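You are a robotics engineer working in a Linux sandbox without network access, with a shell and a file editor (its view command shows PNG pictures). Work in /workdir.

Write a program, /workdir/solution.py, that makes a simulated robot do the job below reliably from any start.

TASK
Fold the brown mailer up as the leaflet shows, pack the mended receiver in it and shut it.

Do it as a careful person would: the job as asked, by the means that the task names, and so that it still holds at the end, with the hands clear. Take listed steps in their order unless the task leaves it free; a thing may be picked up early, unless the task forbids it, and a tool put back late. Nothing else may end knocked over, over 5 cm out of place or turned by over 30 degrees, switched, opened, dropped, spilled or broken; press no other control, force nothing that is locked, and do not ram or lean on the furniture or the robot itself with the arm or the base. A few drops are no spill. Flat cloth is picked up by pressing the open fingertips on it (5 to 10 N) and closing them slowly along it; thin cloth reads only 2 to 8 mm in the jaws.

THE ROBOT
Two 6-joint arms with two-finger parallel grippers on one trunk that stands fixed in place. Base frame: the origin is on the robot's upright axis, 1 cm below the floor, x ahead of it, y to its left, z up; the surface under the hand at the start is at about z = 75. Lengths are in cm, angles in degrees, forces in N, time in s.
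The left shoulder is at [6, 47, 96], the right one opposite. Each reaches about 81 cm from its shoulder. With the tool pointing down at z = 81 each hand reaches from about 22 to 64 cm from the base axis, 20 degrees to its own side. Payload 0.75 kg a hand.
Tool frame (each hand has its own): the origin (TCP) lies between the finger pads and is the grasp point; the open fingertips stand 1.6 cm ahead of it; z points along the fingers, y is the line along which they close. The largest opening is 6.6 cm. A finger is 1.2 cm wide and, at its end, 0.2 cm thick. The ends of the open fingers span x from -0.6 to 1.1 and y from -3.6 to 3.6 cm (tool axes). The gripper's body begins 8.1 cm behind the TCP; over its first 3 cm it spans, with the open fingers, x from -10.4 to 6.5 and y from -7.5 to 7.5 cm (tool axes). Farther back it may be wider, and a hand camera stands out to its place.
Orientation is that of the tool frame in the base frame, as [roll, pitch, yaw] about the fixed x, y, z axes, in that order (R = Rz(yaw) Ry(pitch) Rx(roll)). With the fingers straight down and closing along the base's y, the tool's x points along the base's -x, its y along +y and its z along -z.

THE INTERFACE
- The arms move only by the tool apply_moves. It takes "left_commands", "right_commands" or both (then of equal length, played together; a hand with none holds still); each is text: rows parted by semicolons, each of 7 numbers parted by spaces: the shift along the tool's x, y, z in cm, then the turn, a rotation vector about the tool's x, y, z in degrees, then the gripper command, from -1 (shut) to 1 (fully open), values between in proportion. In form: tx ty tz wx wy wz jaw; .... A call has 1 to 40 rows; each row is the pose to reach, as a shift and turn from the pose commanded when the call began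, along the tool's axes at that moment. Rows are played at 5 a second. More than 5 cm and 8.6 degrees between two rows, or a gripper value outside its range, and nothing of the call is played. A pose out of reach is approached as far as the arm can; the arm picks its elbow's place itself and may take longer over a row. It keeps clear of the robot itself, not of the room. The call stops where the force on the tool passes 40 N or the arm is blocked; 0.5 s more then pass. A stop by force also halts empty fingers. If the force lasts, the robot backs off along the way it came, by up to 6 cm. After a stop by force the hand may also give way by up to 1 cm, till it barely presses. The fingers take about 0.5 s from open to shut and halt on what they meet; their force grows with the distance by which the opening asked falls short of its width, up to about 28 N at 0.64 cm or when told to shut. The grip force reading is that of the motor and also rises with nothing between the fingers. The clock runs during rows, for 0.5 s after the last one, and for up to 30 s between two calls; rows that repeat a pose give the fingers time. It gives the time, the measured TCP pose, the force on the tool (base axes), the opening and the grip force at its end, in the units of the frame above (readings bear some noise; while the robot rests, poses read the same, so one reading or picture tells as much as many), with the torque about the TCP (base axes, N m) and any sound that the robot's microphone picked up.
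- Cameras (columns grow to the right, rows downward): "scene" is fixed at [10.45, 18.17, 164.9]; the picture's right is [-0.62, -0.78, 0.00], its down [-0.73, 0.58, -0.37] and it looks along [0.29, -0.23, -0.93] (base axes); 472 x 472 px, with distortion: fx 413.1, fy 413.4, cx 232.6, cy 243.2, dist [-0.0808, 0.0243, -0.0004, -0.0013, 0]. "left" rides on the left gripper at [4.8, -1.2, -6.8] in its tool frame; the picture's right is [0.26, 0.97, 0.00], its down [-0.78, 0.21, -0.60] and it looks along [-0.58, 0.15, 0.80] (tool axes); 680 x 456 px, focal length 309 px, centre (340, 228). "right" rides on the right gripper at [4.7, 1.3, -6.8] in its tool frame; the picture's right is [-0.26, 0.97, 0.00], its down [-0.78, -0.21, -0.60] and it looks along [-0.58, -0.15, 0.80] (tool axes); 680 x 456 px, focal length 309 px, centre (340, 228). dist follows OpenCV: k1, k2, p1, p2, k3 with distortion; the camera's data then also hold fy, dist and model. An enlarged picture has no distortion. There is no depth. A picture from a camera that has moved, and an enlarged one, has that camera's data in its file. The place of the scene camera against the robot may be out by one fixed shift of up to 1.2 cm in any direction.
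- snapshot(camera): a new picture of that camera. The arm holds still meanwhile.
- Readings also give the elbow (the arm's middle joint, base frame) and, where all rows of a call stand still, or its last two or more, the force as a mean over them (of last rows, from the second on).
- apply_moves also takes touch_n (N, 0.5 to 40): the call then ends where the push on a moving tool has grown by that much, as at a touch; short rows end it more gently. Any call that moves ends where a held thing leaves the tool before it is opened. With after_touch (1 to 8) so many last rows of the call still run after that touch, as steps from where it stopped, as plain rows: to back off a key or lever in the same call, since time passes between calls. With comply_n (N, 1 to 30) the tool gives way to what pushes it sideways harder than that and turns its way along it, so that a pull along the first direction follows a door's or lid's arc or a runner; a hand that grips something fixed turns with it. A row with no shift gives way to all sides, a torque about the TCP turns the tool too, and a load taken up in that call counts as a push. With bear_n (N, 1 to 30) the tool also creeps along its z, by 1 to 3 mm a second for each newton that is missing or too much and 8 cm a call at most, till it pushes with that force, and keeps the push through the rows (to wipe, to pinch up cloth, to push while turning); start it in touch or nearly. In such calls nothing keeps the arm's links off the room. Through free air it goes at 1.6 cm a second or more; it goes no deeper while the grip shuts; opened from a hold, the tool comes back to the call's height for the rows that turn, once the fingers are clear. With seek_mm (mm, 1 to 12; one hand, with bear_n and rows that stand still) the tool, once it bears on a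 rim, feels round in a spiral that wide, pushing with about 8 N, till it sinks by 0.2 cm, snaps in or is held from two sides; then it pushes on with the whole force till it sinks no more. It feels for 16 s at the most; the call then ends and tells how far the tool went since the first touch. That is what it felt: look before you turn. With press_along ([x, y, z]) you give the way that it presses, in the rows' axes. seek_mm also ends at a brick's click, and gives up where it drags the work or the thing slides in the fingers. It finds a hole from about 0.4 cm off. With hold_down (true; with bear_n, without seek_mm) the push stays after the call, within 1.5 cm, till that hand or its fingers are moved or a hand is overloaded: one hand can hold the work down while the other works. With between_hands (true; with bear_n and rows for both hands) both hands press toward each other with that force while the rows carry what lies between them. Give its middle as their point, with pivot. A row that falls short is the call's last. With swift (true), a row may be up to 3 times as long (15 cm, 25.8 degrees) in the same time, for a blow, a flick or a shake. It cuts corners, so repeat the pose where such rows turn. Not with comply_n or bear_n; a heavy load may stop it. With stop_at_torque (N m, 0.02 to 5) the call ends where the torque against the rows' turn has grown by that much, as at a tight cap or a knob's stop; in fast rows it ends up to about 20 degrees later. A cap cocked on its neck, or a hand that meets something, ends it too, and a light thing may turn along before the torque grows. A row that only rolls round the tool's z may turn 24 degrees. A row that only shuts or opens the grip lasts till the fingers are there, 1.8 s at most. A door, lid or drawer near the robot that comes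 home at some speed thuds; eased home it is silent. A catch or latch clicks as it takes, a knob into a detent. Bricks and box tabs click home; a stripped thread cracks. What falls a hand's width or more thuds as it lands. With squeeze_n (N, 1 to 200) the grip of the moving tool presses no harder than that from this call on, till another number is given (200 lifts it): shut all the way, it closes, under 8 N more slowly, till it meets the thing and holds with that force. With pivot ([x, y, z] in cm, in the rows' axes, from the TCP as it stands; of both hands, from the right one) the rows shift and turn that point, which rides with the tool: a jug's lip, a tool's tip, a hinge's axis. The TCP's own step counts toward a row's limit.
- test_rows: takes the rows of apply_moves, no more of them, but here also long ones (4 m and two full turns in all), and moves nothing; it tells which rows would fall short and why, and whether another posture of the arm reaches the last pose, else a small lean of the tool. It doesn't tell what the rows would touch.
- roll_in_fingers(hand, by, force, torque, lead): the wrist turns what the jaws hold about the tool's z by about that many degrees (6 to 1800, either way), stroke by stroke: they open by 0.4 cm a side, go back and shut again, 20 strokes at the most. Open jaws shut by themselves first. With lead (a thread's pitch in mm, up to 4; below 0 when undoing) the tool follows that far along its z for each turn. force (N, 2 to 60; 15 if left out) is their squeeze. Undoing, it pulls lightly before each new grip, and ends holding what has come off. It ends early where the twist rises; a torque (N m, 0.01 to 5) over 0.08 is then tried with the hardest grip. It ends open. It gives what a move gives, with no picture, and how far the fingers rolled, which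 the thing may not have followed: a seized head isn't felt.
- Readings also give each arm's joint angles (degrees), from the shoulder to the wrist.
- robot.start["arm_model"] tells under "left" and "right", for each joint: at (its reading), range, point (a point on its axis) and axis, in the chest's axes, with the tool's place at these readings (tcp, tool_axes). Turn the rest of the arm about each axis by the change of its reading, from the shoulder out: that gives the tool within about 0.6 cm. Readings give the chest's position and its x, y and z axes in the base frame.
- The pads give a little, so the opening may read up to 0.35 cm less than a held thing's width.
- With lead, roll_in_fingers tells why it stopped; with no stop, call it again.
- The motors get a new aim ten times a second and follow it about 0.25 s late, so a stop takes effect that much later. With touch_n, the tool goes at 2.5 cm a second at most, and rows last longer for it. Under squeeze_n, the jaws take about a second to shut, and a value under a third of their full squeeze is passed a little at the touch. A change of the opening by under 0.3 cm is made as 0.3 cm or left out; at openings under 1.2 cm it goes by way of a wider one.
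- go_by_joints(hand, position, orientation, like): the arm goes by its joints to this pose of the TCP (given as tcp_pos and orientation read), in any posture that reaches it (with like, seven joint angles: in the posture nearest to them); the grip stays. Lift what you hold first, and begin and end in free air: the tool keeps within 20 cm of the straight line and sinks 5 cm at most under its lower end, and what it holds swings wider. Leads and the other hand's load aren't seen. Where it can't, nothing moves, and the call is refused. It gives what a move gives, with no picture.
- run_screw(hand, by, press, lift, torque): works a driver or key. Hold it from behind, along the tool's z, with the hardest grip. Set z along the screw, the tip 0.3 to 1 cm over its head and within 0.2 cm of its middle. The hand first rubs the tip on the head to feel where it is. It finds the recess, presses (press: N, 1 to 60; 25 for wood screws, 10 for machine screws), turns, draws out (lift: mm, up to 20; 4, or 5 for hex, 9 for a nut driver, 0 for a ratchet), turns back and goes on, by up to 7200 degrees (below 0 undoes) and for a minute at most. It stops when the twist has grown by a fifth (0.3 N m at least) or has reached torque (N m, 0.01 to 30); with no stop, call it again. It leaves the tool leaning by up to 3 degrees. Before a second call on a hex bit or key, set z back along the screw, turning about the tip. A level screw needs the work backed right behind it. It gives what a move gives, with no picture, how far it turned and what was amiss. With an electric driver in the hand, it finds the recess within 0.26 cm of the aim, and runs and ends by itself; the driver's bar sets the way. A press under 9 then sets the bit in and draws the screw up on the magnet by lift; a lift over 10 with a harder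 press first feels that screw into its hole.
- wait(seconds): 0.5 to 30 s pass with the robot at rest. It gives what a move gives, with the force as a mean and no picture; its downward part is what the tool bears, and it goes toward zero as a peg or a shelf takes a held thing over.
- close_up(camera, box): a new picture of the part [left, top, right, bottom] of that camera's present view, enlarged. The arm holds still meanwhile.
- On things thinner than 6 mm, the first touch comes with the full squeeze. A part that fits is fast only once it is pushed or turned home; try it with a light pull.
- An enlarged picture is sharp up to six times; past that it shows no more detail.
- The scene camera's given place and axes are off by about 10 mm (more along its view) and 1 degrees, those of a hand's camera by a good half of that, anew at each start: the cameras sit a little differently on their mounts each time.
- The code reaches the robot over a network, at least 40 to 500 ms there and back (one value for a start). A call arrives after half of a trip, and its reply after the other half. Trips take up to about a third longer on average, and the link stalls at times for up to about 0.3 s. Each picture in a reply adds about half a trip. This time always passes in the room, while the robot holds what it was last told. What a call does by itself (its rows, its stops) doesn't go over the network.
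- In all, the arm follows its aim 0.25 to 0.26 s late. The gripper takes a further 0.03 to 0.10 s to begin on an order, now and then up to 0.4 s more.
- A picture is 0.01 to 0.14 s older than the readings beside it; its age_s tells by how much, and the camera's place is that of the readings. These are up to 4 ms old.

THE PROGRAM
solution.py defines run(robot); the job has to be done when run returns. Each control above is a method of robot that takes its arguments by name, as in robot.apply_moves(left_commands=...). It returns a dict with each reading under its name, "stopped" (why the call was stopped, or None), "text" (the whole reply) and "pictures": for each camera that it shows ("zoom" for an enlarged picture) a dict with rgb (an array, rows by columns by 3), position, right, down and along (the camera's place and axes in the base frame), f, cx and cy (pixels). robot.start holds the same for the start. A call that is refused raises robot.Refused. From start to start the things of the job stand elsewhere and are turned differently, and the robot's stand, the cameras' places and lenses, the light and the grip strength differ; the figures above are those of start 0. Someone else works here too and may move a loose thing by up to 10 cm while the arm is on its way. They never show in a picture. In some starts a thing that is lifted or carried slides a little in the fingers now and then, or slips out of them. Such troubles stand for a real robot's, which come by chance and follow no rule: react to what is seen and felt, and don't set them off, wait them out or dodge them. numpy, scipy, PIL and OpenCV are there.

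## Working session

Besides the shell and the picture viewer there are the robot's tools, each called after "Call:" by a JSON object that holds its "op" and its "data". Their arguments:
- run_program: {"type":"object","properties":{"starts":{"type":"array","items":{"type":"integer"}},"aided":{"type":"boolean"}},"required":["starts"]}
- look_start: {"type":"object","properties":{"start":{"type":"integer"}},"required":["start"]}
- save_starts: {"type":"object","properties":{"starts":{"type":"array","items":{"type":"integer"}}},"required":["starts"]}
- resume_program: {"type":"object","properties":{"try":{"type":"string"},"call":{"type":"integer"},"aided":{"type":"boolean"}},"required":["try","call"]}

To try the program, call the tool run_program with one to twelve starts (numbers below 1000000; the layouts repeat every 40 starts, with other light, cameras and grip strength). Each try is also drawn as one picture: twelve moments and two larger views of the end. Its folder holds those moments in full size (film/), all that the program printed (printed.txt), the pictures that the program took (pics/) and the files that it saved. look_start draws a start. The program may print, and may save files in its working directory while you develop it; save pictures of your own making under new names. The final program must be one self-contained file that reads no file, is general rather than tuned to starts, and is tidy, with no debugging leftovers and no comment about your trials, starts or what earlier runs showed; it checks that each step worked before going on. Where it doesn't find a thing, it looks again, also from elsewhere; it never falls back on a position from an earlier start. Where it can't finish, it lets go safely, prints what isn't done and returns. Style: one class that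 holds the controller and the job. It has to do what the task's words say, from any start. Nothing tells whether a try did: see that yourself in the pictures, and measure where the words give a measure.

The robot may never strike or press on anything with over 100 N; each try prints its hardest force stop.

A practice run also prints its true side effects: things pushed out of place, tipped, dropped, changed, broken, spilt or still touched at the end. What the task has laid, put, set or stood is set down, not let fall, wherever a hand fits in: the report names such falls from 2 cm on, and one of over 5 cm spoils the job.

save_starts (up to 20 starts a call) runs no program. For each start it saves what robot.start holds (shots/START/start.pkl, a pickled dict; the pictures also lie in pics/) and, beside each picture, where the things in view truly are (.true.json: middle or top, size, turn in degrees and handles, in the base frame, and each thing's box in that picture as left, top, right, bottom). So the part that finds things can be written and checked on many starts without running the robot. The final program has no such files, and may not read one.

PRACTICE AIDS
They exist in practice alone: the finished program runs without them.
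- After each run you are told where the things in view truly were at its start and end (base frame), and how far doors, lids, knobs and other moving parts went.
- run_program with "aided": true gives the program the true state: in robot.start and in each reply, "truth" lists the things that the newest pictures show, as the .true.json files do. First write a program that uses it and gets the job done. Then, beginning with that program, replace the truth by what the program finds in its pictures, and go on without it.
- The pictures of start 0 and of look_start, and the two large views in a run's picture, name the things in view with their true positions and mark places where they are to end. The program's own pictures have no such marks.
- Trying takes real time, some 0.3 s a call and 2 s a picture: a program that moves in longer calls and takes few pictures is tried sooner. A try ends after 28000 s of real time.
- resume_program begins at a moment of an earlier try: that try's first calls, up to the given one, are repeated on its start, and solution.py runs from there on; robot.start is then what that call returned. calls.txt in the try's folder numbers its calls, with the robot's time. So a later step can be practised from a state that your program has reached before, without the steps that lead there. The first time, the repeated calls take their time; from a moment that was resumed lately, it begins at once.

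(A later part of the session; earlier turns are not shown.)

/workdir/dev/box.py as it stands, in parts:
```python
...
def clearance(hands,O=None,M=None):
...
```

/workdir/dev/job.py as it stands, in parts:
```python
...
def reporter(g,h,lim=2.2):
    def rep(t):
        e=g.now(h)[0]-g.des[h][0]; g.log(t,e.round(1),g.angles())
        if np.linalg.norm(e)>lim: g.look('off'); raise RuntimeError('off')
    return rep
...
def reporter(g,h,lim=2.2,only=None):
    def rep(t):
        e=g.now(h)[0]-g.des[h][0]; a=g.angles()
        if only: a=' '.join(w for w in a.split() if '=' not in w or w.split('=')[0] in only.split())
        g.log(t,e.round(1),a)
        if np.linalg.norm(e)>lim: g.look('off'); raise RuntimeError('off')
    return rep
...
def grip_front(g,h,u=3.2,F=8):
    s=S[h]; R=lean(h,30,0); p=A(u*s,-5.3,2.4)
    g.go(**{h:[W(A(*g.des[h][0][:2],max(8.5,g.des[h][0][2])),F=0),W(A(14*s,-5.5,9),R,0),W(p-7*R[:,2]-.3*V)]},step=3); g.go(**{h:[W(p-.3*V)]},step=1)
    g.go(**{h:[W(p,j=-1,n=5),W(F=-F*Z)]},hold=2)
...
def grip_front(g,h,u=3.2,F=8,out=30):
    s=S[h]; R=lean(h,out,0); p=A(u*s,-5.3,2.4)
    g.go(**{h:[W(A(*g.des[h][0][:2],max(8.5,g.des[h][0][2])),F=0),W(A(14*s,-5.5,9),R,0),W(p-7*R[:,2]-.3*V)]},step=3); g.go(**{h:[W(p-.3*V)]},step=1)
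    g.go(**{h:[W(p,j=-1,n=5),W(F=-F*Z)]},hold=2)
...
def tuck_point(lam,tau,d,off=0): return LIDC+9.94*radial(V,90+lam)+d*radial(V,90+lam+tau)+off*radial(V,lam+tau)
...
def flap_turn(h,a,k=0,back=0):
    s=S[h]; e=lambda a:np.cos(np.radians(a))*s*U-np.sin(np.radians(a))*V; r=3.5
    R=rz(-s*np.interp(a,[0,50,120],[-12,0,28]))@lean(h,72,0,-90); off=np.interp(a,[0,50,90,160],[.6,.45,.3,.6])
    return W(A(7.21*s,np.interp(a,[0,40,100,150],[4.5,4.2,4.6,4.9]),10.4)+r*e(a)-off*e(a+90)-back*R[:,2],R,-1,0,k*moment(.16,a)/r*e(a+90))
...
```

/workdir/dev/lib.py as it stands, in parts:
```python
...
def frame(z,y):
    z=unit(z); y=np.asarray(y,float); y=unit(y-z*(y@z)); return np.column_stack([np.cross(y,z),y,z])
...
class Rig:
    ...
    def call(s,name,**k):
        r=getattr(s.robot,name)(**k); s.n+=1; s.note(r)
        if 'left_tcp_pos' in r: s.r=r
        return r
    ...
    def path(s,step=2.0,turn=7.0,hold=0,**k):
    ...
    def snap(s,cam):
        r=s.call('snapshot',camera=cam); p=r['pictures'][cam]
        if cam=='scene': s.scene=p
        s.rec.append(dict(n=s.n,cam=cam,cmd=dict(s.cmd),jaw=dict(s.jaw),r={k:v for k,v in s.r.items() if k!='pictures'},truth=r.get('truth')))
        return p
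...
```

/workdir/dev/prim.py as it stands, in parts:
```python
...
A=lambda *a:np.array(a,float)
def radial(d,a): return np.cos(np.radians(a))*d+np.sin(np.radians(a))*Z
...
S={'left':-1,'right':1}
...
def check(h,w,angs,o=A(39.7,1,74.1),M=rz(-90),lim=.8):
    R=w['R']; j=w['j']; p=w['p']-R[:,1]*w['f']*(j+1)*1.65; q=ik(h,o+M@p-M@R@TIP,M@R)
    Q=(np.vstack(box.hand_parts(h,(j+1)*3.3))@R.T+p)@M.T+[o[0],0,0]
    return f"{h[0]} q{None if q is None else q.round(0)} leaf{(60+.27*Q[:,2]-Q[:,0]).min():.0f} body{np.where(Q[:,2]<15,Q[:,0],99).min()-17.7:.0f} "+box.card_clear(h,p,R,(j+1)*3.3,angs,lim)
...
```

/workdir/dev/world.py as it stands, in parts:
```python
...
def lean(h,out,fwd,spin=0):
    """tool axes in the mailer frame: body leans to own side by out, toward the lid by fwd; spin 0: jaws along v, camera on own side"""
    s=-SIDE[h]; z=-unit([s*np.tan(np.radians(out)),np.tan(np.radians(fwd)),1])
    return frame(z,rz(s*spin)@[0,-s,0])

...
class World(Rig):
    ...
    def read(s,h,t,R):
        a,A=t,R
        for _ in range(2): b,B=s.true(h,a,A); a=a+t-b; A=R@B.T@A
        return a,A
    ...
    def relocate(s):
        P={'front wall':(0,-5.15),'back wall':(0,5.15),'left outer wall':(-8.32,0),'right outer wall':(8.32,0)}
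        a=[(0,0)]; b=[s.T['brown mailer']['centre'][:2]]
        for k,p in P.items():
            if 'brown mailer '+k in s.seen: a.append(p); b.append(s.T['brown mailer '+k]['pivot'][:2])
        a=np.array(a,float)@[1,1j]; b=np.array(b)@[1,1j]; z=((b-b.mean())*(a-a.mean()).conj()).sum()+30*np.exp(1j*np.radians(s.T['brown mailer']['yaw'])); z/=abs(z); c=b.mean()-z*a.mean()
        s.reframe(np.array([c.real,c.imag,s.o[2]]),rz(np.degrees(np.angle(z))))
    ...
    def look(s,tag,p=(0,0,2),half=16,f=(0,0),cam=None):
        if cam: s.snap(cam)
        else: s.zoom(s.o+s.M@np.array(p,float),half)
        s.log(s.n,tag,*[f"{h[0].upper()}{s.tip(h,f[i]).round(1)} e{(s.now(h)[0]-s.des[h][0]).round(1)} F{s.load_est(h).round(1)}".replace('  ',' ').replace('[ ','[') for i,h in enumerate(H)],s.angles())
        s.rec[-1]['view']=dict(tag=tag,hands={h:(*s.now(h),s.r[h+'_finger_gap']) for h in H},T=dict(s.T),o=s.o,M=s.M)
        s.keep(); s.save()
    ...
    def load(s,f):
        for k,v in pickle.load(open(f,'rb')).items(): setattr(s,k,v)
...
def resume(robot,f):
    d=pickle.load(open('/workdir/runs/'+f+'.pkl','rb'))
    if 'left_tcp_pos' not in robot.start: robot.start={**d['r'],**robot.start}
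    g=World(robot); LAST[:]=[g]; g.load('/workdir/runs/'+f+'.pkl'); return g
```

View /workdir/runs/085_start21/film.png

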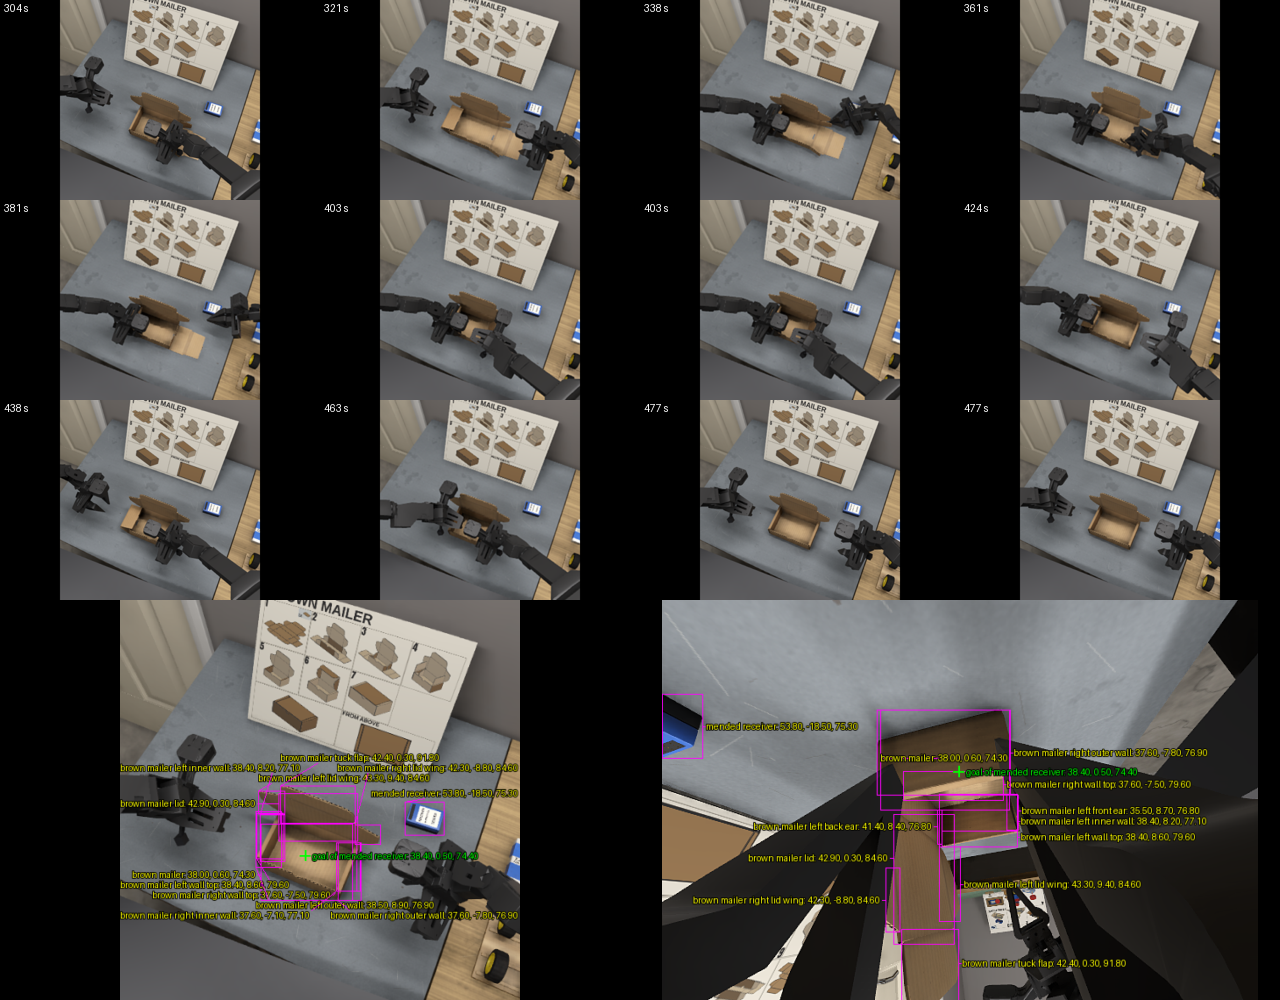

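```bash
cd /workdir && cat > tmp/t.py <<'E'
import sys; sys.path.insert(0,'/workdir/dev')
from job import *
an=dict(FW=90,BW=89,lfe=89,rfe=89,lbe=89,rbe=89,LO=90,LT=85,LI=95,RO=90,RT=85,RI=95,LID=6)
o=A(38,0.6,74.1)
for fw,sp in ((-12,90),(-16,90),(-22,90),(-26,-90),(-30,-90),(-34,-90)):
  for out in (0,):
    R=lean('right',out,fw,sp); p=A(0,.4,1.6)+R@A(0,0,1.0)
    print(fw,sp,check('right',W(p,R,.65),an,o,lim=1.5))
d=pickle.load(open('runs/085_start21/state177.pkl','rb'))
print(d['T']['mended receiver'])
for k,t in d['T'].items():
    if 'goal' in k or 'lid' in k or 'tuck' in k: print(t)
E
python3 tmp/t.py
```

```text
-12 90 r q[  60.   55.   60.  -12.   59. -115.] leaf20 body6 LID/cam@9.0:-0.19 base/f+@-0.4:0.21 base/f-@-0.4:0.21 table/f+@0:0.52 table/f-@0:0.52
-16 90 r q[  61.   54.   63.  -17.   56. -111.] leaf21 body6 base/f+@-0.3:0.16 base/f-@-0.3:0.16 LID/cam@8.2:0.28 table/f+@0:0.51 table/f-@0:0.51 FW/f+@6.2:1.24 FW/f-@6.2:1.24
-22 90 r q[  63.   53.   67.  -25.   53. -103.] leaf21 body4 base/f+@-0.4:0.21 base/f-@-0.4:0.21 table/f+@0:0.49 table/f-@0:0.49 FW/f+@6.6:0.61 FW/f-@6.6:0.61 LID/cam@7.4:1.0
-26 -90 r q[ 64.  52.  69. -30.  51.  81.] leaf21 body11 tk/dummy@13.3:-1.2 base/f+@-0.3:0.18 base/f-@-0.3:0.18 LID/dummy@11.6:0.32 table/f+@0:0.48 table/f-@0:0.48 FW/f+@6.9:0.78 FW/f-@6.9:0.78
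-30 -90 r q[ 65.  52.  71. -36.  50.  87.] leaf21 body10 tk/dummy@12.5:-0.37 base/f+@-0.3:0.13 base/f-@-0.3:0.13 FW/f+@7.1:0.43 FW/f-@7.1:0.43 table/f+@0:0.48 table/f-@0:0.48 LID/dummy@10.9:1.02 FW/cam@7.1:1.34
-34 -90 r q[ 66.  52.  72. -43.  49.  93.] leaf21 body10 FW/f+@7.3:0.06 FW/f-@7.3:0.06 base/f+@-0.2:0.17 base/f-@-0.2:0.17 tk/dummy@11.7:0.41 table/f+@0:0.49 table/f-@0:0.49 FW/cam@7.1:1.31
{'name': 'mended receiver', 'centre': [53.8, -18.5, 75.3], 'size': [4.4, 6.8, 2.4], 'yaw': 1.0, 'tilt': 0, 'foot_top_z': [74.1, 76.5]}
{'name': 'brown mailer left lid wing', 'centre': [43.3, 9.4, 84.6], 'handles': [[43.2, 11.1, 85.7]], 'moves': 'turns', 'axis': [-0.07, 0.0, 1.0], 'pivot': [43.3, 7.5, 84.4], 'now': 2.8, 'shut_open': [90.0, 0.0]}
{'name': 'brown mailer lid', 'centre': [42.9, 0.3, 84.6], 'moves': 'turns', 'axis': [-0.05, -1.0, 0.0], 'pivot': [43.2, 0.3, 79.6], 'now': 5.0, 'shut_open': [90.0, 0.0]}
{'name': 'brown mailer right lid wing', 'centre': [42.3, -8.8, 84.6], 'handles': [[42.1, -10.5, 85.7]], 'moves': 'turns', 'axis': [0.07, 0.0, -1.0], 'pivot': [42.5, -6.9, 84.4], 'now': 1.3, 'shut_open': [90.0, 0.0]}
{'name': 'brown mailer tuck flap', 'centre': [42.4, 0.3, 91.8], 'handles': [[42.3, 0.3, 93.3]], 'moves': 'turns', 'axis': [-0.05, -1.0, 0.0], 'pivot': [42.5, 0.3, 89.5], 'now': -1.1, 'shut_open': [90.0, 0.0]}
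```

```bash
cd /workdir && cat >> dev/job.py <<'E'
def tuck_grip(h,tau,j,back=0,lam=6):
    s=S[h]; R=rv(U,lam+tau)@frame(-s*U,s*V)
    return W(tuck_point(lam,tau,2.7)+s*(4.2+back)*U,R,j)
def joints(g,h,p,R): Rw=g.M@R; return ik(h,g.o+g.M@p-Rw@TIP,Rw)
def pack(g,h,rep):
    t=g.T['mended receiver']; c=g.M.T@(A(*t['centre'])-g.o); d=g.M.T@rz(t['yaw'])@V; a=np.degrees(np.arctan2(d[1],d[0]))-90
    R0=lean(h,0,-19,90); best=None
    for b in (a,a+180):
        R=rz(b)@R0; p=A(*c[:2],1.65)+R[:,2]; q=joints(g,h,p,R); g.log(b,q)
        if q is not None and abs(q[5])<165 and (best is None or abs(q[5]+110)<best[0]): best=(abs(q[5]+110),p,R)
    _,p,R=best
    g.go(**{h:[W(g.des[h][0]+4*Z),W(p+8*Z,lean(h,0,0),1),W(p+6*Z,R),W(p+3*Z)]},step=3); g.go(**{h:[W(p)]},step=.8); rep('at'); g.snap(h)
    g.go(**{h:W(j=-1)},hold=5,squeeze_n=14); rep(g.r[h+'_finger_gap'])
    p2=A(0,.1,1.95)+R0[:,2]
    g.go(**{h:[W(p+9*Z),W(A(15,-3,9),R0),W(p2-7*R0[:,2])]},step=2.5); g.look('over')
    g.go(**{h:[W(p2),W(F=-3*Z)]},step=.8); g.look('in')
    g.go(**{h:[W(j=.75,n=3,F=0),W(p2-8*R0[:,2]),W(A(18,-4,12)),W(R=lean(h,30,0))]},squeeze_n=200); g.look('packed')
E
cat > tmp/t.py <<'E'
import sys; sys.path.insert(0,'/workdir/dev')
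from job import *
an=dict(FW=90,BW=89,lfe=89,rfe=89,lbe=89,rbe=89,LO=90,LT=85,LI=95,RO=90,RT=85,RI=95,LID=6)
o=A(38,0.6,74.1)
for t in (0,40,80,100,110,120,140): print(t,check('left',tuck_grip('left',t,-.9),dict(an,tk=t),o))
E
python3 tmp/t.py
cat > solution.py <<'E'
import sys; sys.path.insert(0,'/workdir/dev')
from job import *
@guarded
def run(robot):
    g=resume(robot,'085_start21/state177'); h='right'; o='left'; rep=reporter(g,h,only='LID lw rw tk'); g.relocate()
    pack(g,h,rep)
E
```

```text
0 l q[ 30.  38. 105. 115.  73.  27.] leaf14 body17 tk/f-@0.5:-0.29 tk/f+@-0.2:0.29
40 l q[ 31.  38. 108. 116.  73. -16.] leaf13 body16 tk/f-@0.1:-0.24 tk/f+@-0.2:0.22
80 l q[ 31.  40. 109. 118.  74. -58.] leaf13 body19 tk/f-@0.1:-0.09 tk/f+@0.1:0.08 lw/f+@6.7:0.19
100 l q[ 31.  41. 108. 118.  75. -79.] leaf13 body16 lw/f+@6.7:-0.49 tk/f+@0.1:-0.01 tk/f-@0.1:0.01
110 l q[ 31.  42. 107. 118.  75. -89.] leaf14 body15 lw/f+@6.7:-0.83 tk/f+@0.1:-0.05 tk/f-@0.1:0.05 LID/f+@3.0:0.52
120 l q[ 31.  43. 107. 118.  75. -99.] leaf15 body16 lw/f+@6.7:-1.08 tk/f+@0.1:-0.09 tk/f-@0.1:0.09 LID/f+@3.0:0.24
140 l q[  31.   44.  105.  117.   75. -119.] leaf14 body17 lw/f+@7.4:-1.19 LID/f+@3.0:-0.26 tk/f+@0.1:-0.16 tk/f-@-0.2:0.14
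```

Call:
{"op": "resume_program", "data": {"try": "085_start21", "call": 177, "aided": true}}

```text
start 21: the program ran to its end; ended at 505 s after 12 calls; force stops 0; side effects: mended receiver was let fall 3 cm into its place; picture: runs/086_start21/film.png
truly, at the start (base frame, cm): brown mailer middle [37.2, 6.4, 74.3], turned -95.0 degrees; mended receiver middle [53.9, -18.9, 75.3], turned -1.0 degrees; brown mailer inside top [37.6, 6.4, 74.4], turned -95.0 degrees; brown mailer left front ear middle [30.4, 17.2, 74.3], turned to -0.0 degrees (shut 90.0, open 0.0); brown mailer left outer wall middle [38.1, 17.4, 74.3], turned to -0.0 degrees (shut 90.0, open 0.0); brown mailer front wall middle [29.4, 7.1, 74.3], turned to 0.0 degrees (shut 90.0, open 0.0); brown mailer left wall top middle [38.4, 20.3, 74.3], turned to -0.0 degrees (shut 90.0, open 0.0); brown mailer left inner wall middle [38.6, 23.2, 74.3], turned to -0.0 degrees (shut 90.0, open 0.0); brown mailer left back ear middle [45.7, 15.9, 74.3], turned to 0.0 degrees (shut 90.0, open 0.0); brown mailer back wall middle [45.0, 5.7, 74.3], turned to -0.0 degrees (shut 90.0, open 0.0); brown mailer right front ear middle [28.7, -3.1, 74.3], turned to -0.0 degrees (shut 90.0, open 0.0); brown mailer right outer wall middle [36.3, -4.6, 74.3], turned to -0.0 degrees (shut 90.0, open 0.0); brown mailer right inner wall middle [35.8, -10.4, 74.3], turned to -0.0 degrees (shut 90.0, open 0.0); brown mailer right wall top middle [36.0, -7.5, 74.3], turned to -0.0 degrees (shut 90.0, open 0.0); brown mailer left lid wing middle [53.4, 14.2, 74.3], turned to 0.0 degrees (shut 90.0, open 0.0); brown mailer right back ear middle [44.0, -4.4, 74.3], turned to 0.0 degrees (shut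 90.0, open 0.0)
truly, at the end (base frame, cm): brown mailer middle [30.9, 9.9, 74.3], turned -124.0 degrees; mended receiver middle [38.6, 0.9, 75.3], turned 82.0 degrees; brown mailer inside top [31.2, 9.6, 74.4], turned -124.0 degrees; brown mailer left lid wing middle [38.9, 15.4, 84.4], turned to 2.8 degrees (shut 90.0, open 0.0); brown mailer left wall top middle [35.4, 16.5, 79.6], turned to 81.5 degrees (shut 90.0, open 0.0); brown mailer left outer wall middle [35.6, 16.8, 76.9], turned to 89.5 degrees (shut 90.0, open 0.0); brown mailer left inner wall middle [35.2, 16.2, 77.1], turned to 97.6 degrees (shut 90.0, open 0.0); brown mailer lid middle [33.8, 7.9, 84.3], turned to 16.2 degrees (shut 90.0, open 0.0); brown mailer tuck flap middle [32.0, 9.1, 91.3], turned to -0.4 degrees (shut 90.0, open 0.0); brown mailer front wall middle [26.6, 12.8, 76.9], turned to 89.9 degrees (shut 90.0, open 0.0); brown mailer back wall middle [35.1, 7.0, 76.9], turned to 91.1 degrees (shut 90.0, open 0.0); brown mailer right lid wing middle [28.6, 0.4, 84.4], turned to 1.4 degrees (shut 90.0, open 0.0); brown mailer right wall top middle [26.3, 3.3, 79.6], turned to 82.8 degrees (shut 90.0, open 0.0); brown mailer right inner wall middle [26.6, 3.6, 77.1], turned to 96.4 degrees (shut 90.0, open 0.0); brown mailer right front ear middle [23.9, 4.9, 76.8], turned to 89.4 degrees (shut 90.0, open 0.0); brown mailer right outer wall middle [26.2, 3.0, 76.9], turned to 89.5 degrees (shut 90.0, open 0.0)
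truly, parts that move: brown mailer left front ear turns from 90 (shut) to 0 (open) degrees: -0 at the start, -0 to 89.8 on the way, 89.4 at the end; brown mailer left outer wall turns from 90 (shut) to 0 (open) degrees: -0 at the start, -0 to 90.4 on the way, 89.5 at the end; brown mailer front wall turns from 90 (shut) to 0 (open) degrees: 0 at the start, 0 to 89.9 on the way, 89.9 at the end; brown mailer left wall top turns from 90 (shut) to 0 (open) degrees: -0 at the start, -0 to 81.6 on the way, 81.5 at the end; brown mailer left inner wall turns from 90 (shut) to 0 (open) degrees: -0 at the start, -0 to 116.8 on the way, 97.6 at the end; brown mailer left back ear turns from 90 (shut) to 0 (open) degrees: 0 at the start, 0 to 89.8 on the way, 89.4 at the end; brown mailer back wall turns from 90 (shut) to 0 (open) degrees: -0 at the start, -0 to 91.1 on the way, 91.1 at the end; brown mailer right front ear turns from 90 (shut) to 0 (open) degrees: -0 at the start, -0 to 89.4 on the way, 89.4 at the end
```

```bash
cd /workdir && N=4 ./show 4 340
```

```text
runs/086_start21
-265.93023014786513 [24.2 50.19 70.93 21.93 53.24 100.84]
-85.93023014786513 [36.64 68.5 33.68 -15.34 89.2 -52.61]
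at [0. -0.2 -0. ] LID=5 lw=3 | [38.0, 0.6, 74.3] -93.0 t0
4.34 [0. -0.2 -0.3] LID=5 lw=3 | [38.0, 0.6, 74.3] -93.0 t0
184 over L[-18. -2.3 10. ] e[-0.1 -0.1 -0. ] F[-0.7 -0.8 2.1] R[0.1 -1.9 7.5] e[0.1 -0. -0.1] F[0.6 -0.3 1.8] FW=90 BW=90 rbe=89 LO=90 LT=82 LI=98 RO=90 RT=83 RI=96 LID=9 lw=3 | [28.0, 10.0, 74.3] -129.0 t0
186 in L[-18.3 -2.2 10. ] e[-0.4 0. 0. ] F[-0.2 -1.4 1.2] R[-0.9 0.3 3. ] e[-0.9 -0.1 2. ] F[-1.7 1.7 -7.3] BW=91 rfe=89 rbe=89 LO=90 LT=82 LI=98 RO=90 RT=83 RI=96 LID=34 rw=3 | [31.7, 9.8, 74.5] -120.0 t3
189 packed L[-18.1 -2.2 10.1] e[-0.2 0. 0.1] F[-0.7 -1.6 1.8] R[18.1 -4. 12. ] e[0.1 -0. 0. ] F[-0.4 0. -6.4] FW=90 BW=91 rfe=89 LO=90 LT=82 LI=98 RO=90 RT=83 RI=96 LID=16 lw=3 | [30.9, 9.9, 74.3] -124.0 t0
```

View /workdir/runs/086_start21/film.png

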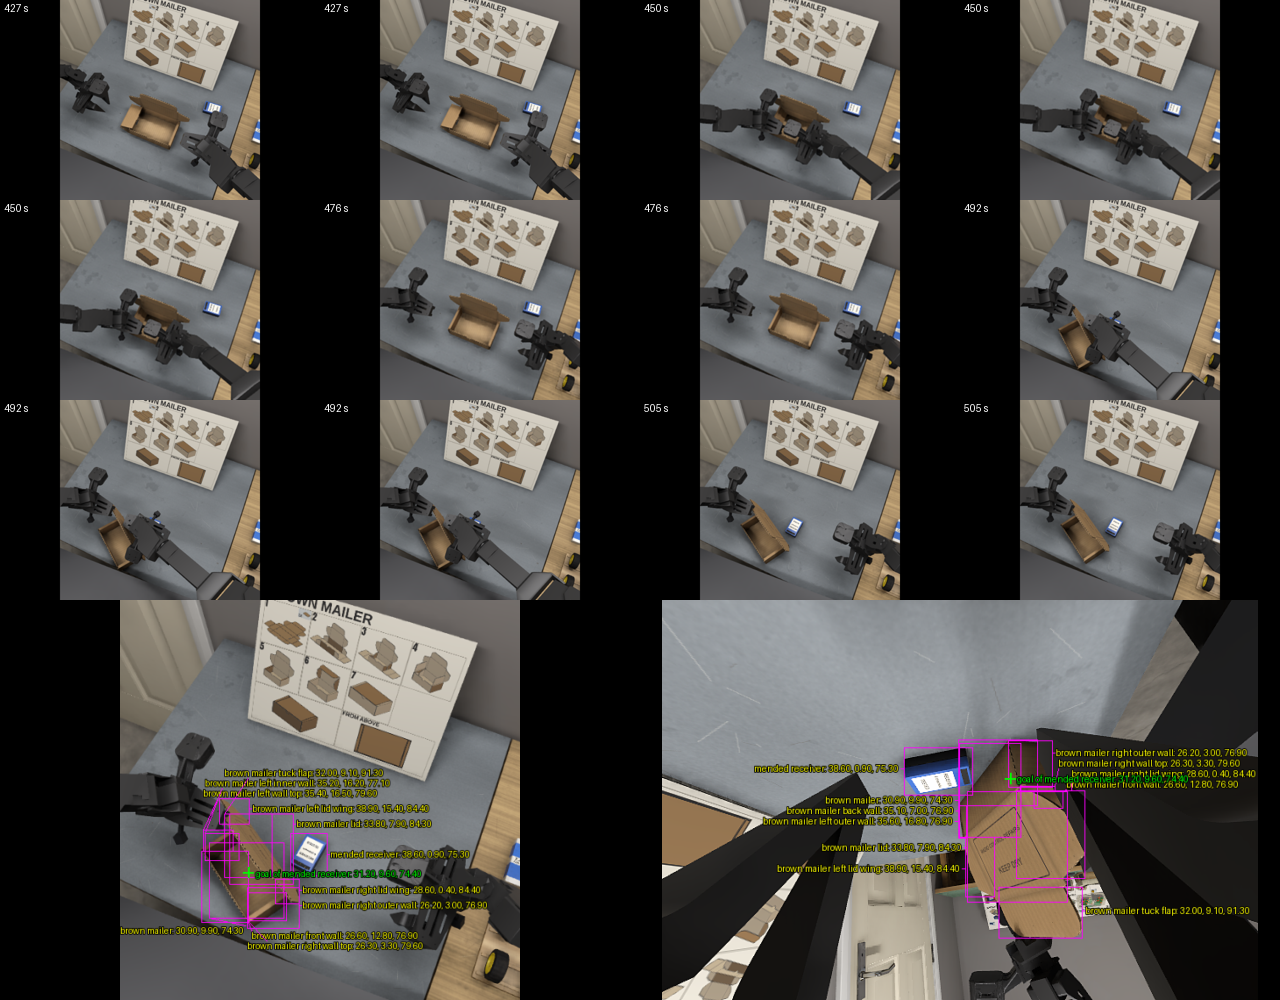

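```bash
cd /workdir && python3 - <<'E'
s=open('dev/job.py').read()
s=s.replace("[W(p+9*Z),W(A(15,-3,9),R0),","[W(p+9*Z),W(A(22,p[1]-3,10),R0),W(A(21,-3,9)),")
open('dev/job.py','w').write(s)
E
cat >> dev/job.py <<'E'
def crease_tuck(g,h,rep,top=110):
    s=S[h]
    g.go(**{h:[W(A(20*s,0,16)),tuck_grip(h,0,0,9),tuck_grip(h,0,0)]},step=2); g.go(**{h:W(j=-1)},hold=3); rep(g.r[h+'_finger_gap'])
    for t in (40,80,top): g.go(**{h:[tuck_grip(h,b,-1) for b in (t-20,t)]}); rep(t)
    g.look('tuck')
    g.go(**{h:[tuck_grip(h,b,-1) for b in (90,70,55)]+[W(j=-.4,n=3),tuck_grip(h,55,-.4,10)]}); rep('off')
E
cat > solution.py <<'E'
import sys; sys.path.insert(0,'/workdir/dev')
from job import *
@guarded
def run(robot):
    g=resume(robot,'085_start21/state177'); h='right'; o='left'; rep=reporter(g,h,only='LID lw rw tk'); g.relocate()
    pack(g,h,rep); g.relocate()
    h,o=o,h; rep=reporter(g,h,only='LID lw rw tk')
    grip_front(g,o); g.look('held'); g.relocate()
    crease_tuck(g,h,rep); g.look('tucked')
    g.go(**{h:[flap_turn(h,-25,back=7),flap_turn(h,-25)]},step=2); rep('behind')
    for a in (15,45,75,105,130,150): g.go(**{h:[flap_turn(h,b,1) for b in (a-15,a)]},step=.5,hold=0); rep(a)
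    g.look('wing')
    g.go(**{h:[flap_turn(h,a) for a in (135,110,85,65)]+[flap_turn(h,65,back=8)]},step=1); g.look('out')
E
```

```text
(no output)
```

Call:
{"op": "resume_program", "data": {"try": "085_start21", "call": 177, "aided": true}}

```text
start 21: the program ran to its end; ended at 555 s after 34 calls; force stops 0; side effects: post box front is still touched; picture: runs/087_start21/film.png
truly, at the start (base frame, cm): brown mailer middle [37.2, 6.4, 74.3], turned -95.0 degrees; mended receiver middle [53.9, -18.9, 75.3], turned -1.0 degrees; brown mailer inside top [37.6, 6.4, 74.4], turned -95.0 degrees; brown mailer left front ear middle [30.4, 17.2, 74.3], turned to -0.0 degrees (shut 90.0, open 0.0); brown mailer left outer wall middle [38.1, 17.4, 74.3], turned to -0.0 degrees (shut 90.0, open 0.0); brown mailer front wall middle [29.4, 7.1, 74.3], turned to 0.0 degrees (shut 90.0, open 0.0); brown mailer left wall top middle [38.4, 20.3, 74.3], turned to -0.0 degrees (shut 90.0, open 0.0); brown mailer left inner wall middle [38.6, 23.2, 74.3], turned to -0.0 degrees (shut 90.0, open 0.0); brown mailer left back ear middle [45.7, 15.9, 74.3], turned to 0.0 degrees (shut 90.0, open 0.0); brown mailer back wall middle [45.0, 5.7, 74.3], turned to -0.0 degrees (shut 90.0, open 0.0); brown mailer right front ear middle [28.7, -3.1, 74.3], turned to -0.0 degrees (shut 90.0, open 0.0); brown mailer right outer wall middle [36.3, -4.6, 74.3], turned to -0.0 degrees (shut 90.0, open 0.0); brown mailer right inner wall middle [35.8, -10.4, 74.3], turned to -0.0 degrees (shut 90.0, open 0.0); brown mailer right wall top middle [36.0, -7.5, 74.3], turned to -0.0 degrees (shut 90.0, open 0.0); brown mailer left lid wing middle [53.4, 14.2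, 74.3], turned to 0.0 degrees (shut 90.0, open 0.0); brown mailer right back ear middle [44.0, -4.4, 74.3], turned to 0.0 degrees (shut 90.0, open 0.0)
truly, at the end (base frame, cm): brown mailer middle [37.8, 0.4, 74.3], turned -93.0 degrees; mended receiver middle [37.7, 0.2, 75.6], turned 87.0 degrees; brown mailer front wall middle [32.6, 0.7, 76.9], turned to 89.8 degrees (shut 90.0, open 0.0); brown mailer right front ear middle [34.4, -7.4, 76.8], turned to 89.4 degrees (shut 90.0, open 0.0); brown mailer right inner wall middle [37.4, -7.2, 77.1], turned to 96.5 degrees (shut 90.0, open 0.0); brown mailer right wall top middle [37.3, -7.6, 79.6], turned to 82.7 degrees (shut 90.0, open 0.0); brown mailer right outer wall middle [37.3, -7.9, 76.9], turned to 89.5 degrees (shut 90.0, open 0.0); brown mailer back wall middle [42.9, 0.1, 76.9], turned to 89.2 degrees (shut 90.0, open 0.0); brown mailer left lid wing middle [41.2, 7.9, 84.5], turned to 75.6 degrees (shut 90.0, open 0.0); brown mailer left inner wall middle [38.2, 8.0, 77.1], turned to 97.5 degrees (shut 90.0, open 0.0); brown mailer lid middle [42.6, 0.2, 84.6], turned to 4.9 degrees (shut 90.0, open 0.0); brown mailer left wall top middle [38.2, 8.4, 79.6], turned to 81.6 degrees (shut 90.0, open 0.0); brown mailer right lid wing middle [42.1, -8.9, 84.6], turned to 1.3 degrees (shut 90.0, open 0.0); brown mailer left outer wall middle [38.2, 8.7, 76.9], turned to 89.5 degrees (shut 90.0, open 0.0); brown mailer tuck flap middle [40.4, 0.3, 90.8], turned to 51.2 degrees (shut 90.0, open 0.0); racing wheel middle [38.1, -38.2, 77.7], turned -4.0 degrees
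truly, parts that move: brown mailer left front ear turns from 90 (shut) to 0 (open) degrees: -0 at the start, -0 to 89.4 on the way, 89.4 at the end; brown mailer left outer wall turns from 90 (shut) to 0 (open) degrees: -0 at the start, -0 to 89.5 on the way, 89.5 at the end; brown mailer front wall turns from 90 (shut) to 0 (open) degrees: 0 at the start, 0 to 90.6 on the way, 89.8 at the end; brown mailer left wall top turns from 90 (shut) to 0 (open) degrees: -0 at the start, -0 to 81.6 on the way, 81.6 at the end; brown mailer left inner wall turns from 90 (shut) to 0 (open) degrees: -0 at the start, -0 to 97.5 on the way, 97.5 at the end; brown mailer left back ear turns from 90 (shut) to 0 (open) degrees: 0 at the start, 0 to 89.4 on the way, 89.4 at the end; brown mailer back wall turns from 90 (shut) to 0 (open) degrees: -0 at the start, -0 to 91.5 on the way, 89.2 at the end; brown mailer right front ear turns from 90 (shut) to 0 (open) degrees: -0 at the start, -0 to 89.4 on the way, 89.4 at the end
```

```bash
cd /workdir && N=6 ./show 3 340
```

```text
runs/087_start21
-265.93023014786513 [24.2 50.19 70.93 21.93 53.24 100.84]
-85.93023014786513 [36.64 68.5 33.68 -15.34 89.2 -52.61]
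at [0. -0.3 -0.1] LID=5 lw=3 | [38.0, 0.6, 74.3] -93.0 t0
4.34 [-0.1 -0.2 -0.2] LID=5 lw=3 | [38.0, 0.6, 74.3] -93.0 t0
184 over L[-18. -2.3 10. ] e[-0.1 -0.1 -0. ] F[-0.7 -0.8 2.1] R[0.1 -1.9 7.6] e[0.1 -0.1 -0. ] F[-0.2 0.1 2.3] FW=90 BW=89 LO=90 LT=82 LI=98 RO=90 RT=83 RI=96 LID=5 lw=3 | [38.0, 0.6, 74.3] -93.0 t0
186 in L[-18. -2.3 10. ] e[-0.1 -0.1 -0. ] F[-0.7 -0.8 2.1] R[0.2 0.3 0.7] e[0.2 -0.1 -0.3] F[-0.4 0.3 -2. ] FW=90 BW=89 LO=90 LT=82 LI=98 RO=90 RT=83 RI=96 LID=5 lw=3 | [38.0, 0.6, 74.3] -93.0 t0
189 packed L[-18. -2.3 10. ] e[-0.1 -0.1 -0. ] F[-0.7 -0.8 2.1] R[18. -4.1 12. ] e[0. -0.1 0. ] F[0.3 -0.2 -5.7] FW=90 BW=89 rfe=89 LO=90 LT=82 LI=98 RO=90 RT=83 RI=96 LID=5 lw=3 | [38.0, 0.6, 74.3] -93.0 t0
193 held L[-18. -2.3 10. ] e[-0.1 -0.1 -0. ] F[-0.7 -0.8 2.1] R[3.2 -5.4 2.3] e[-0. -0.1 -0.1] F[0.2 0. -3.6] FW=90 BW=89 LO=90 LT=82 LI=98 RO=90 RT=83 LID=5 lw=3 | [37.8, 0.6, 74.3] -93.0 t0
0.2 [0.1 0. 0. ] LID=4 lw=3 | [37.8, 0.6, 74.3] -93.0 t0
40 [0.1 -0.5 0. ] LID=8 lw=3 tk=35 | [37.8, 0.5, 74.3] -93.0 t0
80 [0.1 -0.5 -0.2] LID=7 lw=3 tk=76 | [37.8, 0.5, 74.3] -93.0 t0
110 [0.2 -0.6 -0.2] LID=7 lw=-13 tk=106 | [37.8, 0.5, 74.3] -93.0 t0
199 tuck L[-4. 1.1 14. ] e[0.2 -0.6 -0.2] F[0.1 0.9 0.1] R[3.2 -5.2 2.3] e[0. -0.1 -0.1] F[0.2 -0. -1. ] FW=90 BW=89 LO=90 LT=82 LI=98 RO=90 RT=83 LID=7 lw=-13 tk=106 | [37.8, 0.5, 74.3] -93.0 t0
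off [0. 0. 0.1] LID=6 lw=-2 tk=51 | [37.8, 0.5, 74.3] -93.0 t0
201 tucked L[-14.2 1.8 16.8] e[0. 0. 0.1] F[-0. 0.1 -0.9] R[3.2 -5.2 2.3] e[0. -0.1 -0.1] F[0.5 -0.2 -1.1] FW=90 BW=89 LO=90 LT=82 LI=98 RO=90 RT=83 LID=6 lw=-2 tk=51 | [37.8, 0.5, 74.3] -93.0 t0
behind [-0.1 -0. 0.1] LID=6 lw=-2 tk=51 | [37.8, 0.5, 74.3] -93.0 t0
15 [0.7 -0.7 0.4] LID=16 lw=10 tk=51 | [37.8, 0.5, 74.3] -93.0 t0
45 [0.4 -0.5 0.4] LID=16 lw=40 tk=51 | [37.8, 0.5, 74.3] -93.0 t1
75 [0.5 -0.4 0.2] LID=11 lw=77 tk=51 | [37.8, 0.5, 74.3] -93.0 t0
105 [0.4 -0.2 0.3] LID=10 lw=109 tk=51 | [37.8, 0.5, 74.3] -93.0 t0
130 [-0.2 0.2 0.3] LID=5 lw=124 tk=51 | [37.8, 0.4, 74.3] -93.0 t0
150 [-0.3 0.4 0.3] LID=2 lw=148 tk=51 | [37.8, 0.4, 74.3] -93.0 t0
209 wing L[-4.8 3.1 10.7] e[-0.3 0.4 0.3] F[7.3 6.6 -4.1] R[3.3 -5.2 2.2] e[0.1 -0.2 -0.2] F[-2. -1. -14.9] FW=90 BW=89 LO=90 LT=82 LI=98 RO=90 RT=83 LID=2 lw=149 tk=51 | [37.8, 0.4, 74.3] -93.0 t0
211 out L[-16.7 0.5 13. ] e[-0.1 -0.1 0.1] F[1.7 1.6 -1.2] R[3.4 -5.2 2.2] e[0.2 -0.2 -0.2] F[-1.1 0.5 -15.4] FW=90 BW=89 LO=90 LT=82 LI=98 RO=90 RT=83 LID=5 lw=76 tk=51 | [37.8, 0.4, 74.3] -93.0 t0
```

View /workdir/tmp/a.png

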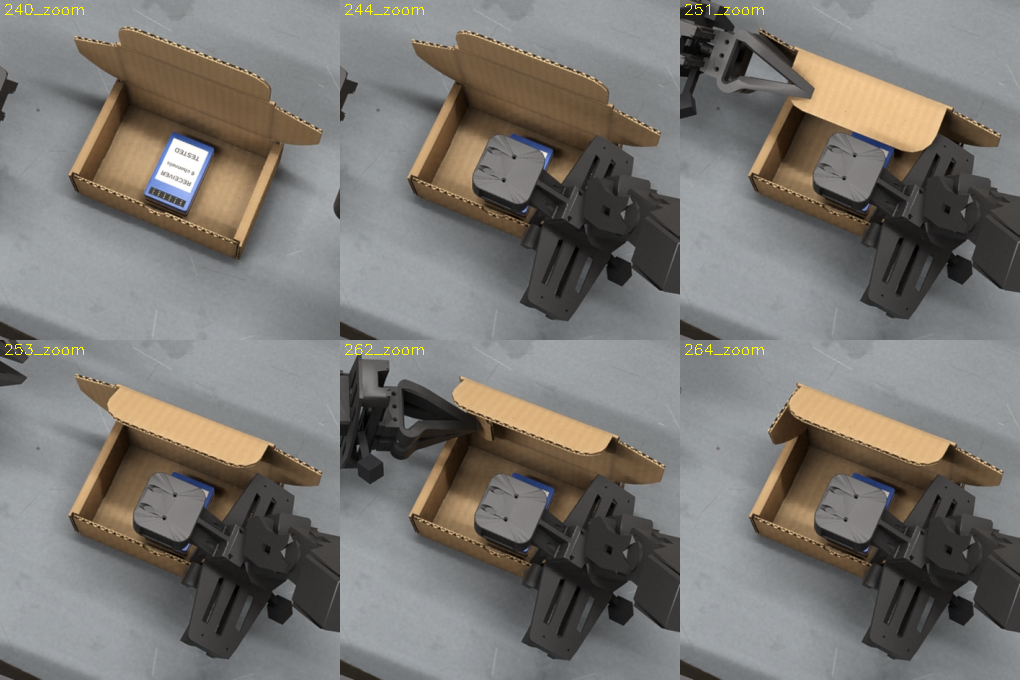

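```bash
cd /workdir && cat >> dev/job.py <<'E'
def fold_wing(g,h,rep,wait=4):
    g.go(**{h:[flap_turn(h,-25,back=7),flap_turn(h,-25)]},step=2)
    g.go(**{h:[flap_turn(h,a,1) for a in range(0,151,15)]},step=.5); rep('wing'); g.call('wait',seconds=wait)
    g.go(**{h:[flap_turn(h,a) for a in (135,110,85,65)]+[flap_turn(h,65,back=8)]},step=1); rep('out')
def back_stop(h,u=1.5,off=.4): return W(A(u*S[h],5.3+off,3.3),lean(h,62,38,0),-1,0,0)
def close_way(h,lam,tau,k=1,off=.4,d=2.3,u=1.5):
    s=S[h]; t=lam+tau; R=rv(U,np.interp(t,[60,180],[-20,55]))@lean(h,50,0,0)
    return W(tuck_point(lam,tau,d,off)+u*s*U,R,-1,0,-k*4.5*radial(V,lam+90))
E
cat > tmp/t.py <<'E'
import sys; sys.path.insert(0,'/workdir/dev')
from job import *
an=dict(FW=90,BW=89,lfe=89,rfe=89,lbe=89,rbe=89,LO=90,LT=85,LI=95,RO=90,RT=85,RI=95,LID=6,lw=80,rw=80,tk=50)
o=A(38,0.6,74.1)
print(check('left',back_stop('left'),an,o))
for l,t in ((5,45),(5,55),(5,90),(25,108),(45,110),(62,110),(72,105),(77,103)):
    w=close_way('right',l,t); b=back_stop('left')
    print(l,t,check('right',w,dict(an,tk=t,LID=l),o),box.clearance({'left':(b['p'],b['R'],0),'right':(w['p'],w['R'],0)}))
E
python3 tmp/t.py
```

```text
l q[  31.   60.   68.   73.   68. -112.] leaf7 body22 BW/f-@5.2:-0.06 LID/f-@5.2:-0.06 LO/f-@6.1:-0.01 lw/f-@5.6:0.02 lbe/f-@5.8:0.04 BW/f+@-0.3:0.25 LI/f-@5.3:0.41 LT/f-@5.8:0.42
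5 45 r q[ 37.  35.  79.  60.  59. -74.] leaf15 body81 tk/f+@0.6:-0.24 tk/f-@-0.0:-0.13 (np.float64(1.647084308713508), 'left cam/table')
5 55 r q[ 37.  35.  80.  60.  59. -74.] leaf15 body81 tk/f-@0.2:-0.17 tk/f+@0.3:-0.16 (np.float64(1.647084308713508), 'left cam/table')
5 90 r q[ 42.  28.  94.  65.  38. -96.] leaf18 body81 tk/f-@0.2:-0.1 tk/f+@0.1:-0.09 (np.float64(1.647084308713508), 'left cam/table')
25 108 r q[  50.   24.  111.  115.   18. -160.] leaf24 body10 tk/f-@0.1:-0.04 tk/f+@0.0:0.06 (np.float64(1.647084308713508), 'left cam/table')
45 110 r q[ 56.  26. 119. 169.  26. 140.] leaf28 body5 tk/f-@0.1:-0.03 tk/f+@0.0:0.1 (np.float64(1.647084308713508), 'left cam/table')
62 110 r q[  60.   33.  122. -175.   40.  121.] leaf28 body3 tk/f-@0.1:-0.04 tk/f+@-0.0:0.12 LID/f-@4.4:0.65 (np.float64(1.647084308713508), 'left cam/table')
72 105 r q[  62.   36.  122. -173.   46.  117.] leaf28 body-0 tk/f-@0.1:-0.06 tk/f+@0.0:0.11 FW/f+@0.9:0.21 LID/f-@4.4:0.57 FW/f-@-0.4:0.66 (np.float64(1.647084308713508), 'left cam/table')
77 103 r q[  62.   38.  122. -171.   49.  115.] leaf28 body-2 FW/f+@0.8:-0.23 FW/f-@0.0:-0.07 tk/f-@0.1:-0.07 tk/f+@0.0:0.11 LID/f-@4.5:0.52 (np.float64(1.647084308713508), 'left cam/table')
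```

```bash
cd /workdir && cat >> dev/job.py <<'E'
def back_stop(h,u=.5,off=.4,F=0): return W(A(u*S[h],5.3+off,3.3),lean(h,54,36,0),-1,0,-F*V)
def close_way(h,lam,tau,k=1,off=.4,d=2.3,u=2):
    s=S[h]; t=lam+tau; z=lean(h,np.interp(t,[60,120,180],[55,60,63]),np.interp(t,[60,120,150,180],[15,0,-15,-44]))[:,2]
    return W(tuck_point(lam,tau,d,off)+u*s*U,frame(z,-s*radial(V,t)),-1,0,-k*4.5*radial(V,lam+90))
E
python3 tmp/t.py
```

```text
l q[ 33.  62.  59.  63.  70. -99.] leaf6 body23 LID/rail@9.6:-0.04 lw/rail@9.6:-0.04 BW/f-@0.0:0.14 LID/f-@1.8:0.16 BW/f+@-0.3:0.22 lw/f-@6.1:0.46 LO/f-@6.8:0.58 lbe/f-@6.4:0.61
5 45 r q[  37.   32.   87.   67.   54. -145.] leaf18 body81 tk/f+@-0.0:-0.13 tk/f-@-0.1:-0.02 (np.float64(2.985958351092541), 'left cam/table')
5 55 r q[  37.   32.   88.   67.   53. -157.] leaf18 body81 tk/f+@-0.1:-0.07 tk/f-@-0.1:0.01 (np.float64(2.985958351092541), 'left cam/table')
5 90 r q[ 38.  30.  96.  78.  46. 152.] leaf18 body20 tk/f+@-0.2:0.03 tk/f-@-0.2:0.11 (np.float64(2.985958351092541), 'left cam/table')
25 108 r q[ 42.  28. 109. 101.  38.  92.] leaf21 body9 tk/f+@-0.3:0.12 tk/f-@-0.4:0.21 LID/f+@3.6:0.28 (np.float64(2.985958351092541), 'left cam/table')
45 110 r q[ 47.  29. 117. 127.  36.  49.] leaf23 body7 tk/f+@3.9:0.05 LID/f+@5.0:0.06 tk/f-@-0.3:0.24 rw/f+@4.4:0.56 (np.float64(2.985958351092541), 'left cam/table')
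62 110 r q[ 53.  32. 121. 157.  40.   9.] leaf25 body5 tk/f+@-0.0:0.16 LID/f+@2.9:0.22 tk/f-@-0.3:0.24 rw/f+@4.3:0.72 (np.float64(2.967976497746796), 'right dummy/table')
72 105 r q[ 55.  35. 122. 166.  43.  -2.] leaf26 body4 tk/f+@-0.0:0.15 FW/f+@0.1:0.21 FW/f-@0.1:0.21 tk/f-@-0.3:0.22 LID/f+@2.9:0.26 (np.float64(0.968645003881285), 'right dummy/table')
77 103 r q[ 57.  37. 122. 171.  45.  -8.] leaf26 body3 FW/f+@1.4:-0.43 FW/f-@0.2:-0.28 table/dummy@0:-0.06 RI/f+@4.6:0.14 RT/f+@4.6:0.14 tk/f+@-0.0:0.14 RO/f+@5.3:0.18 tk/f-@-0.3:0.21 LID/f+@2.7:0.29 rfe/f+@4.9:0.36 (np.float64(-0.06100399160356318), 'right dummy/table')
```

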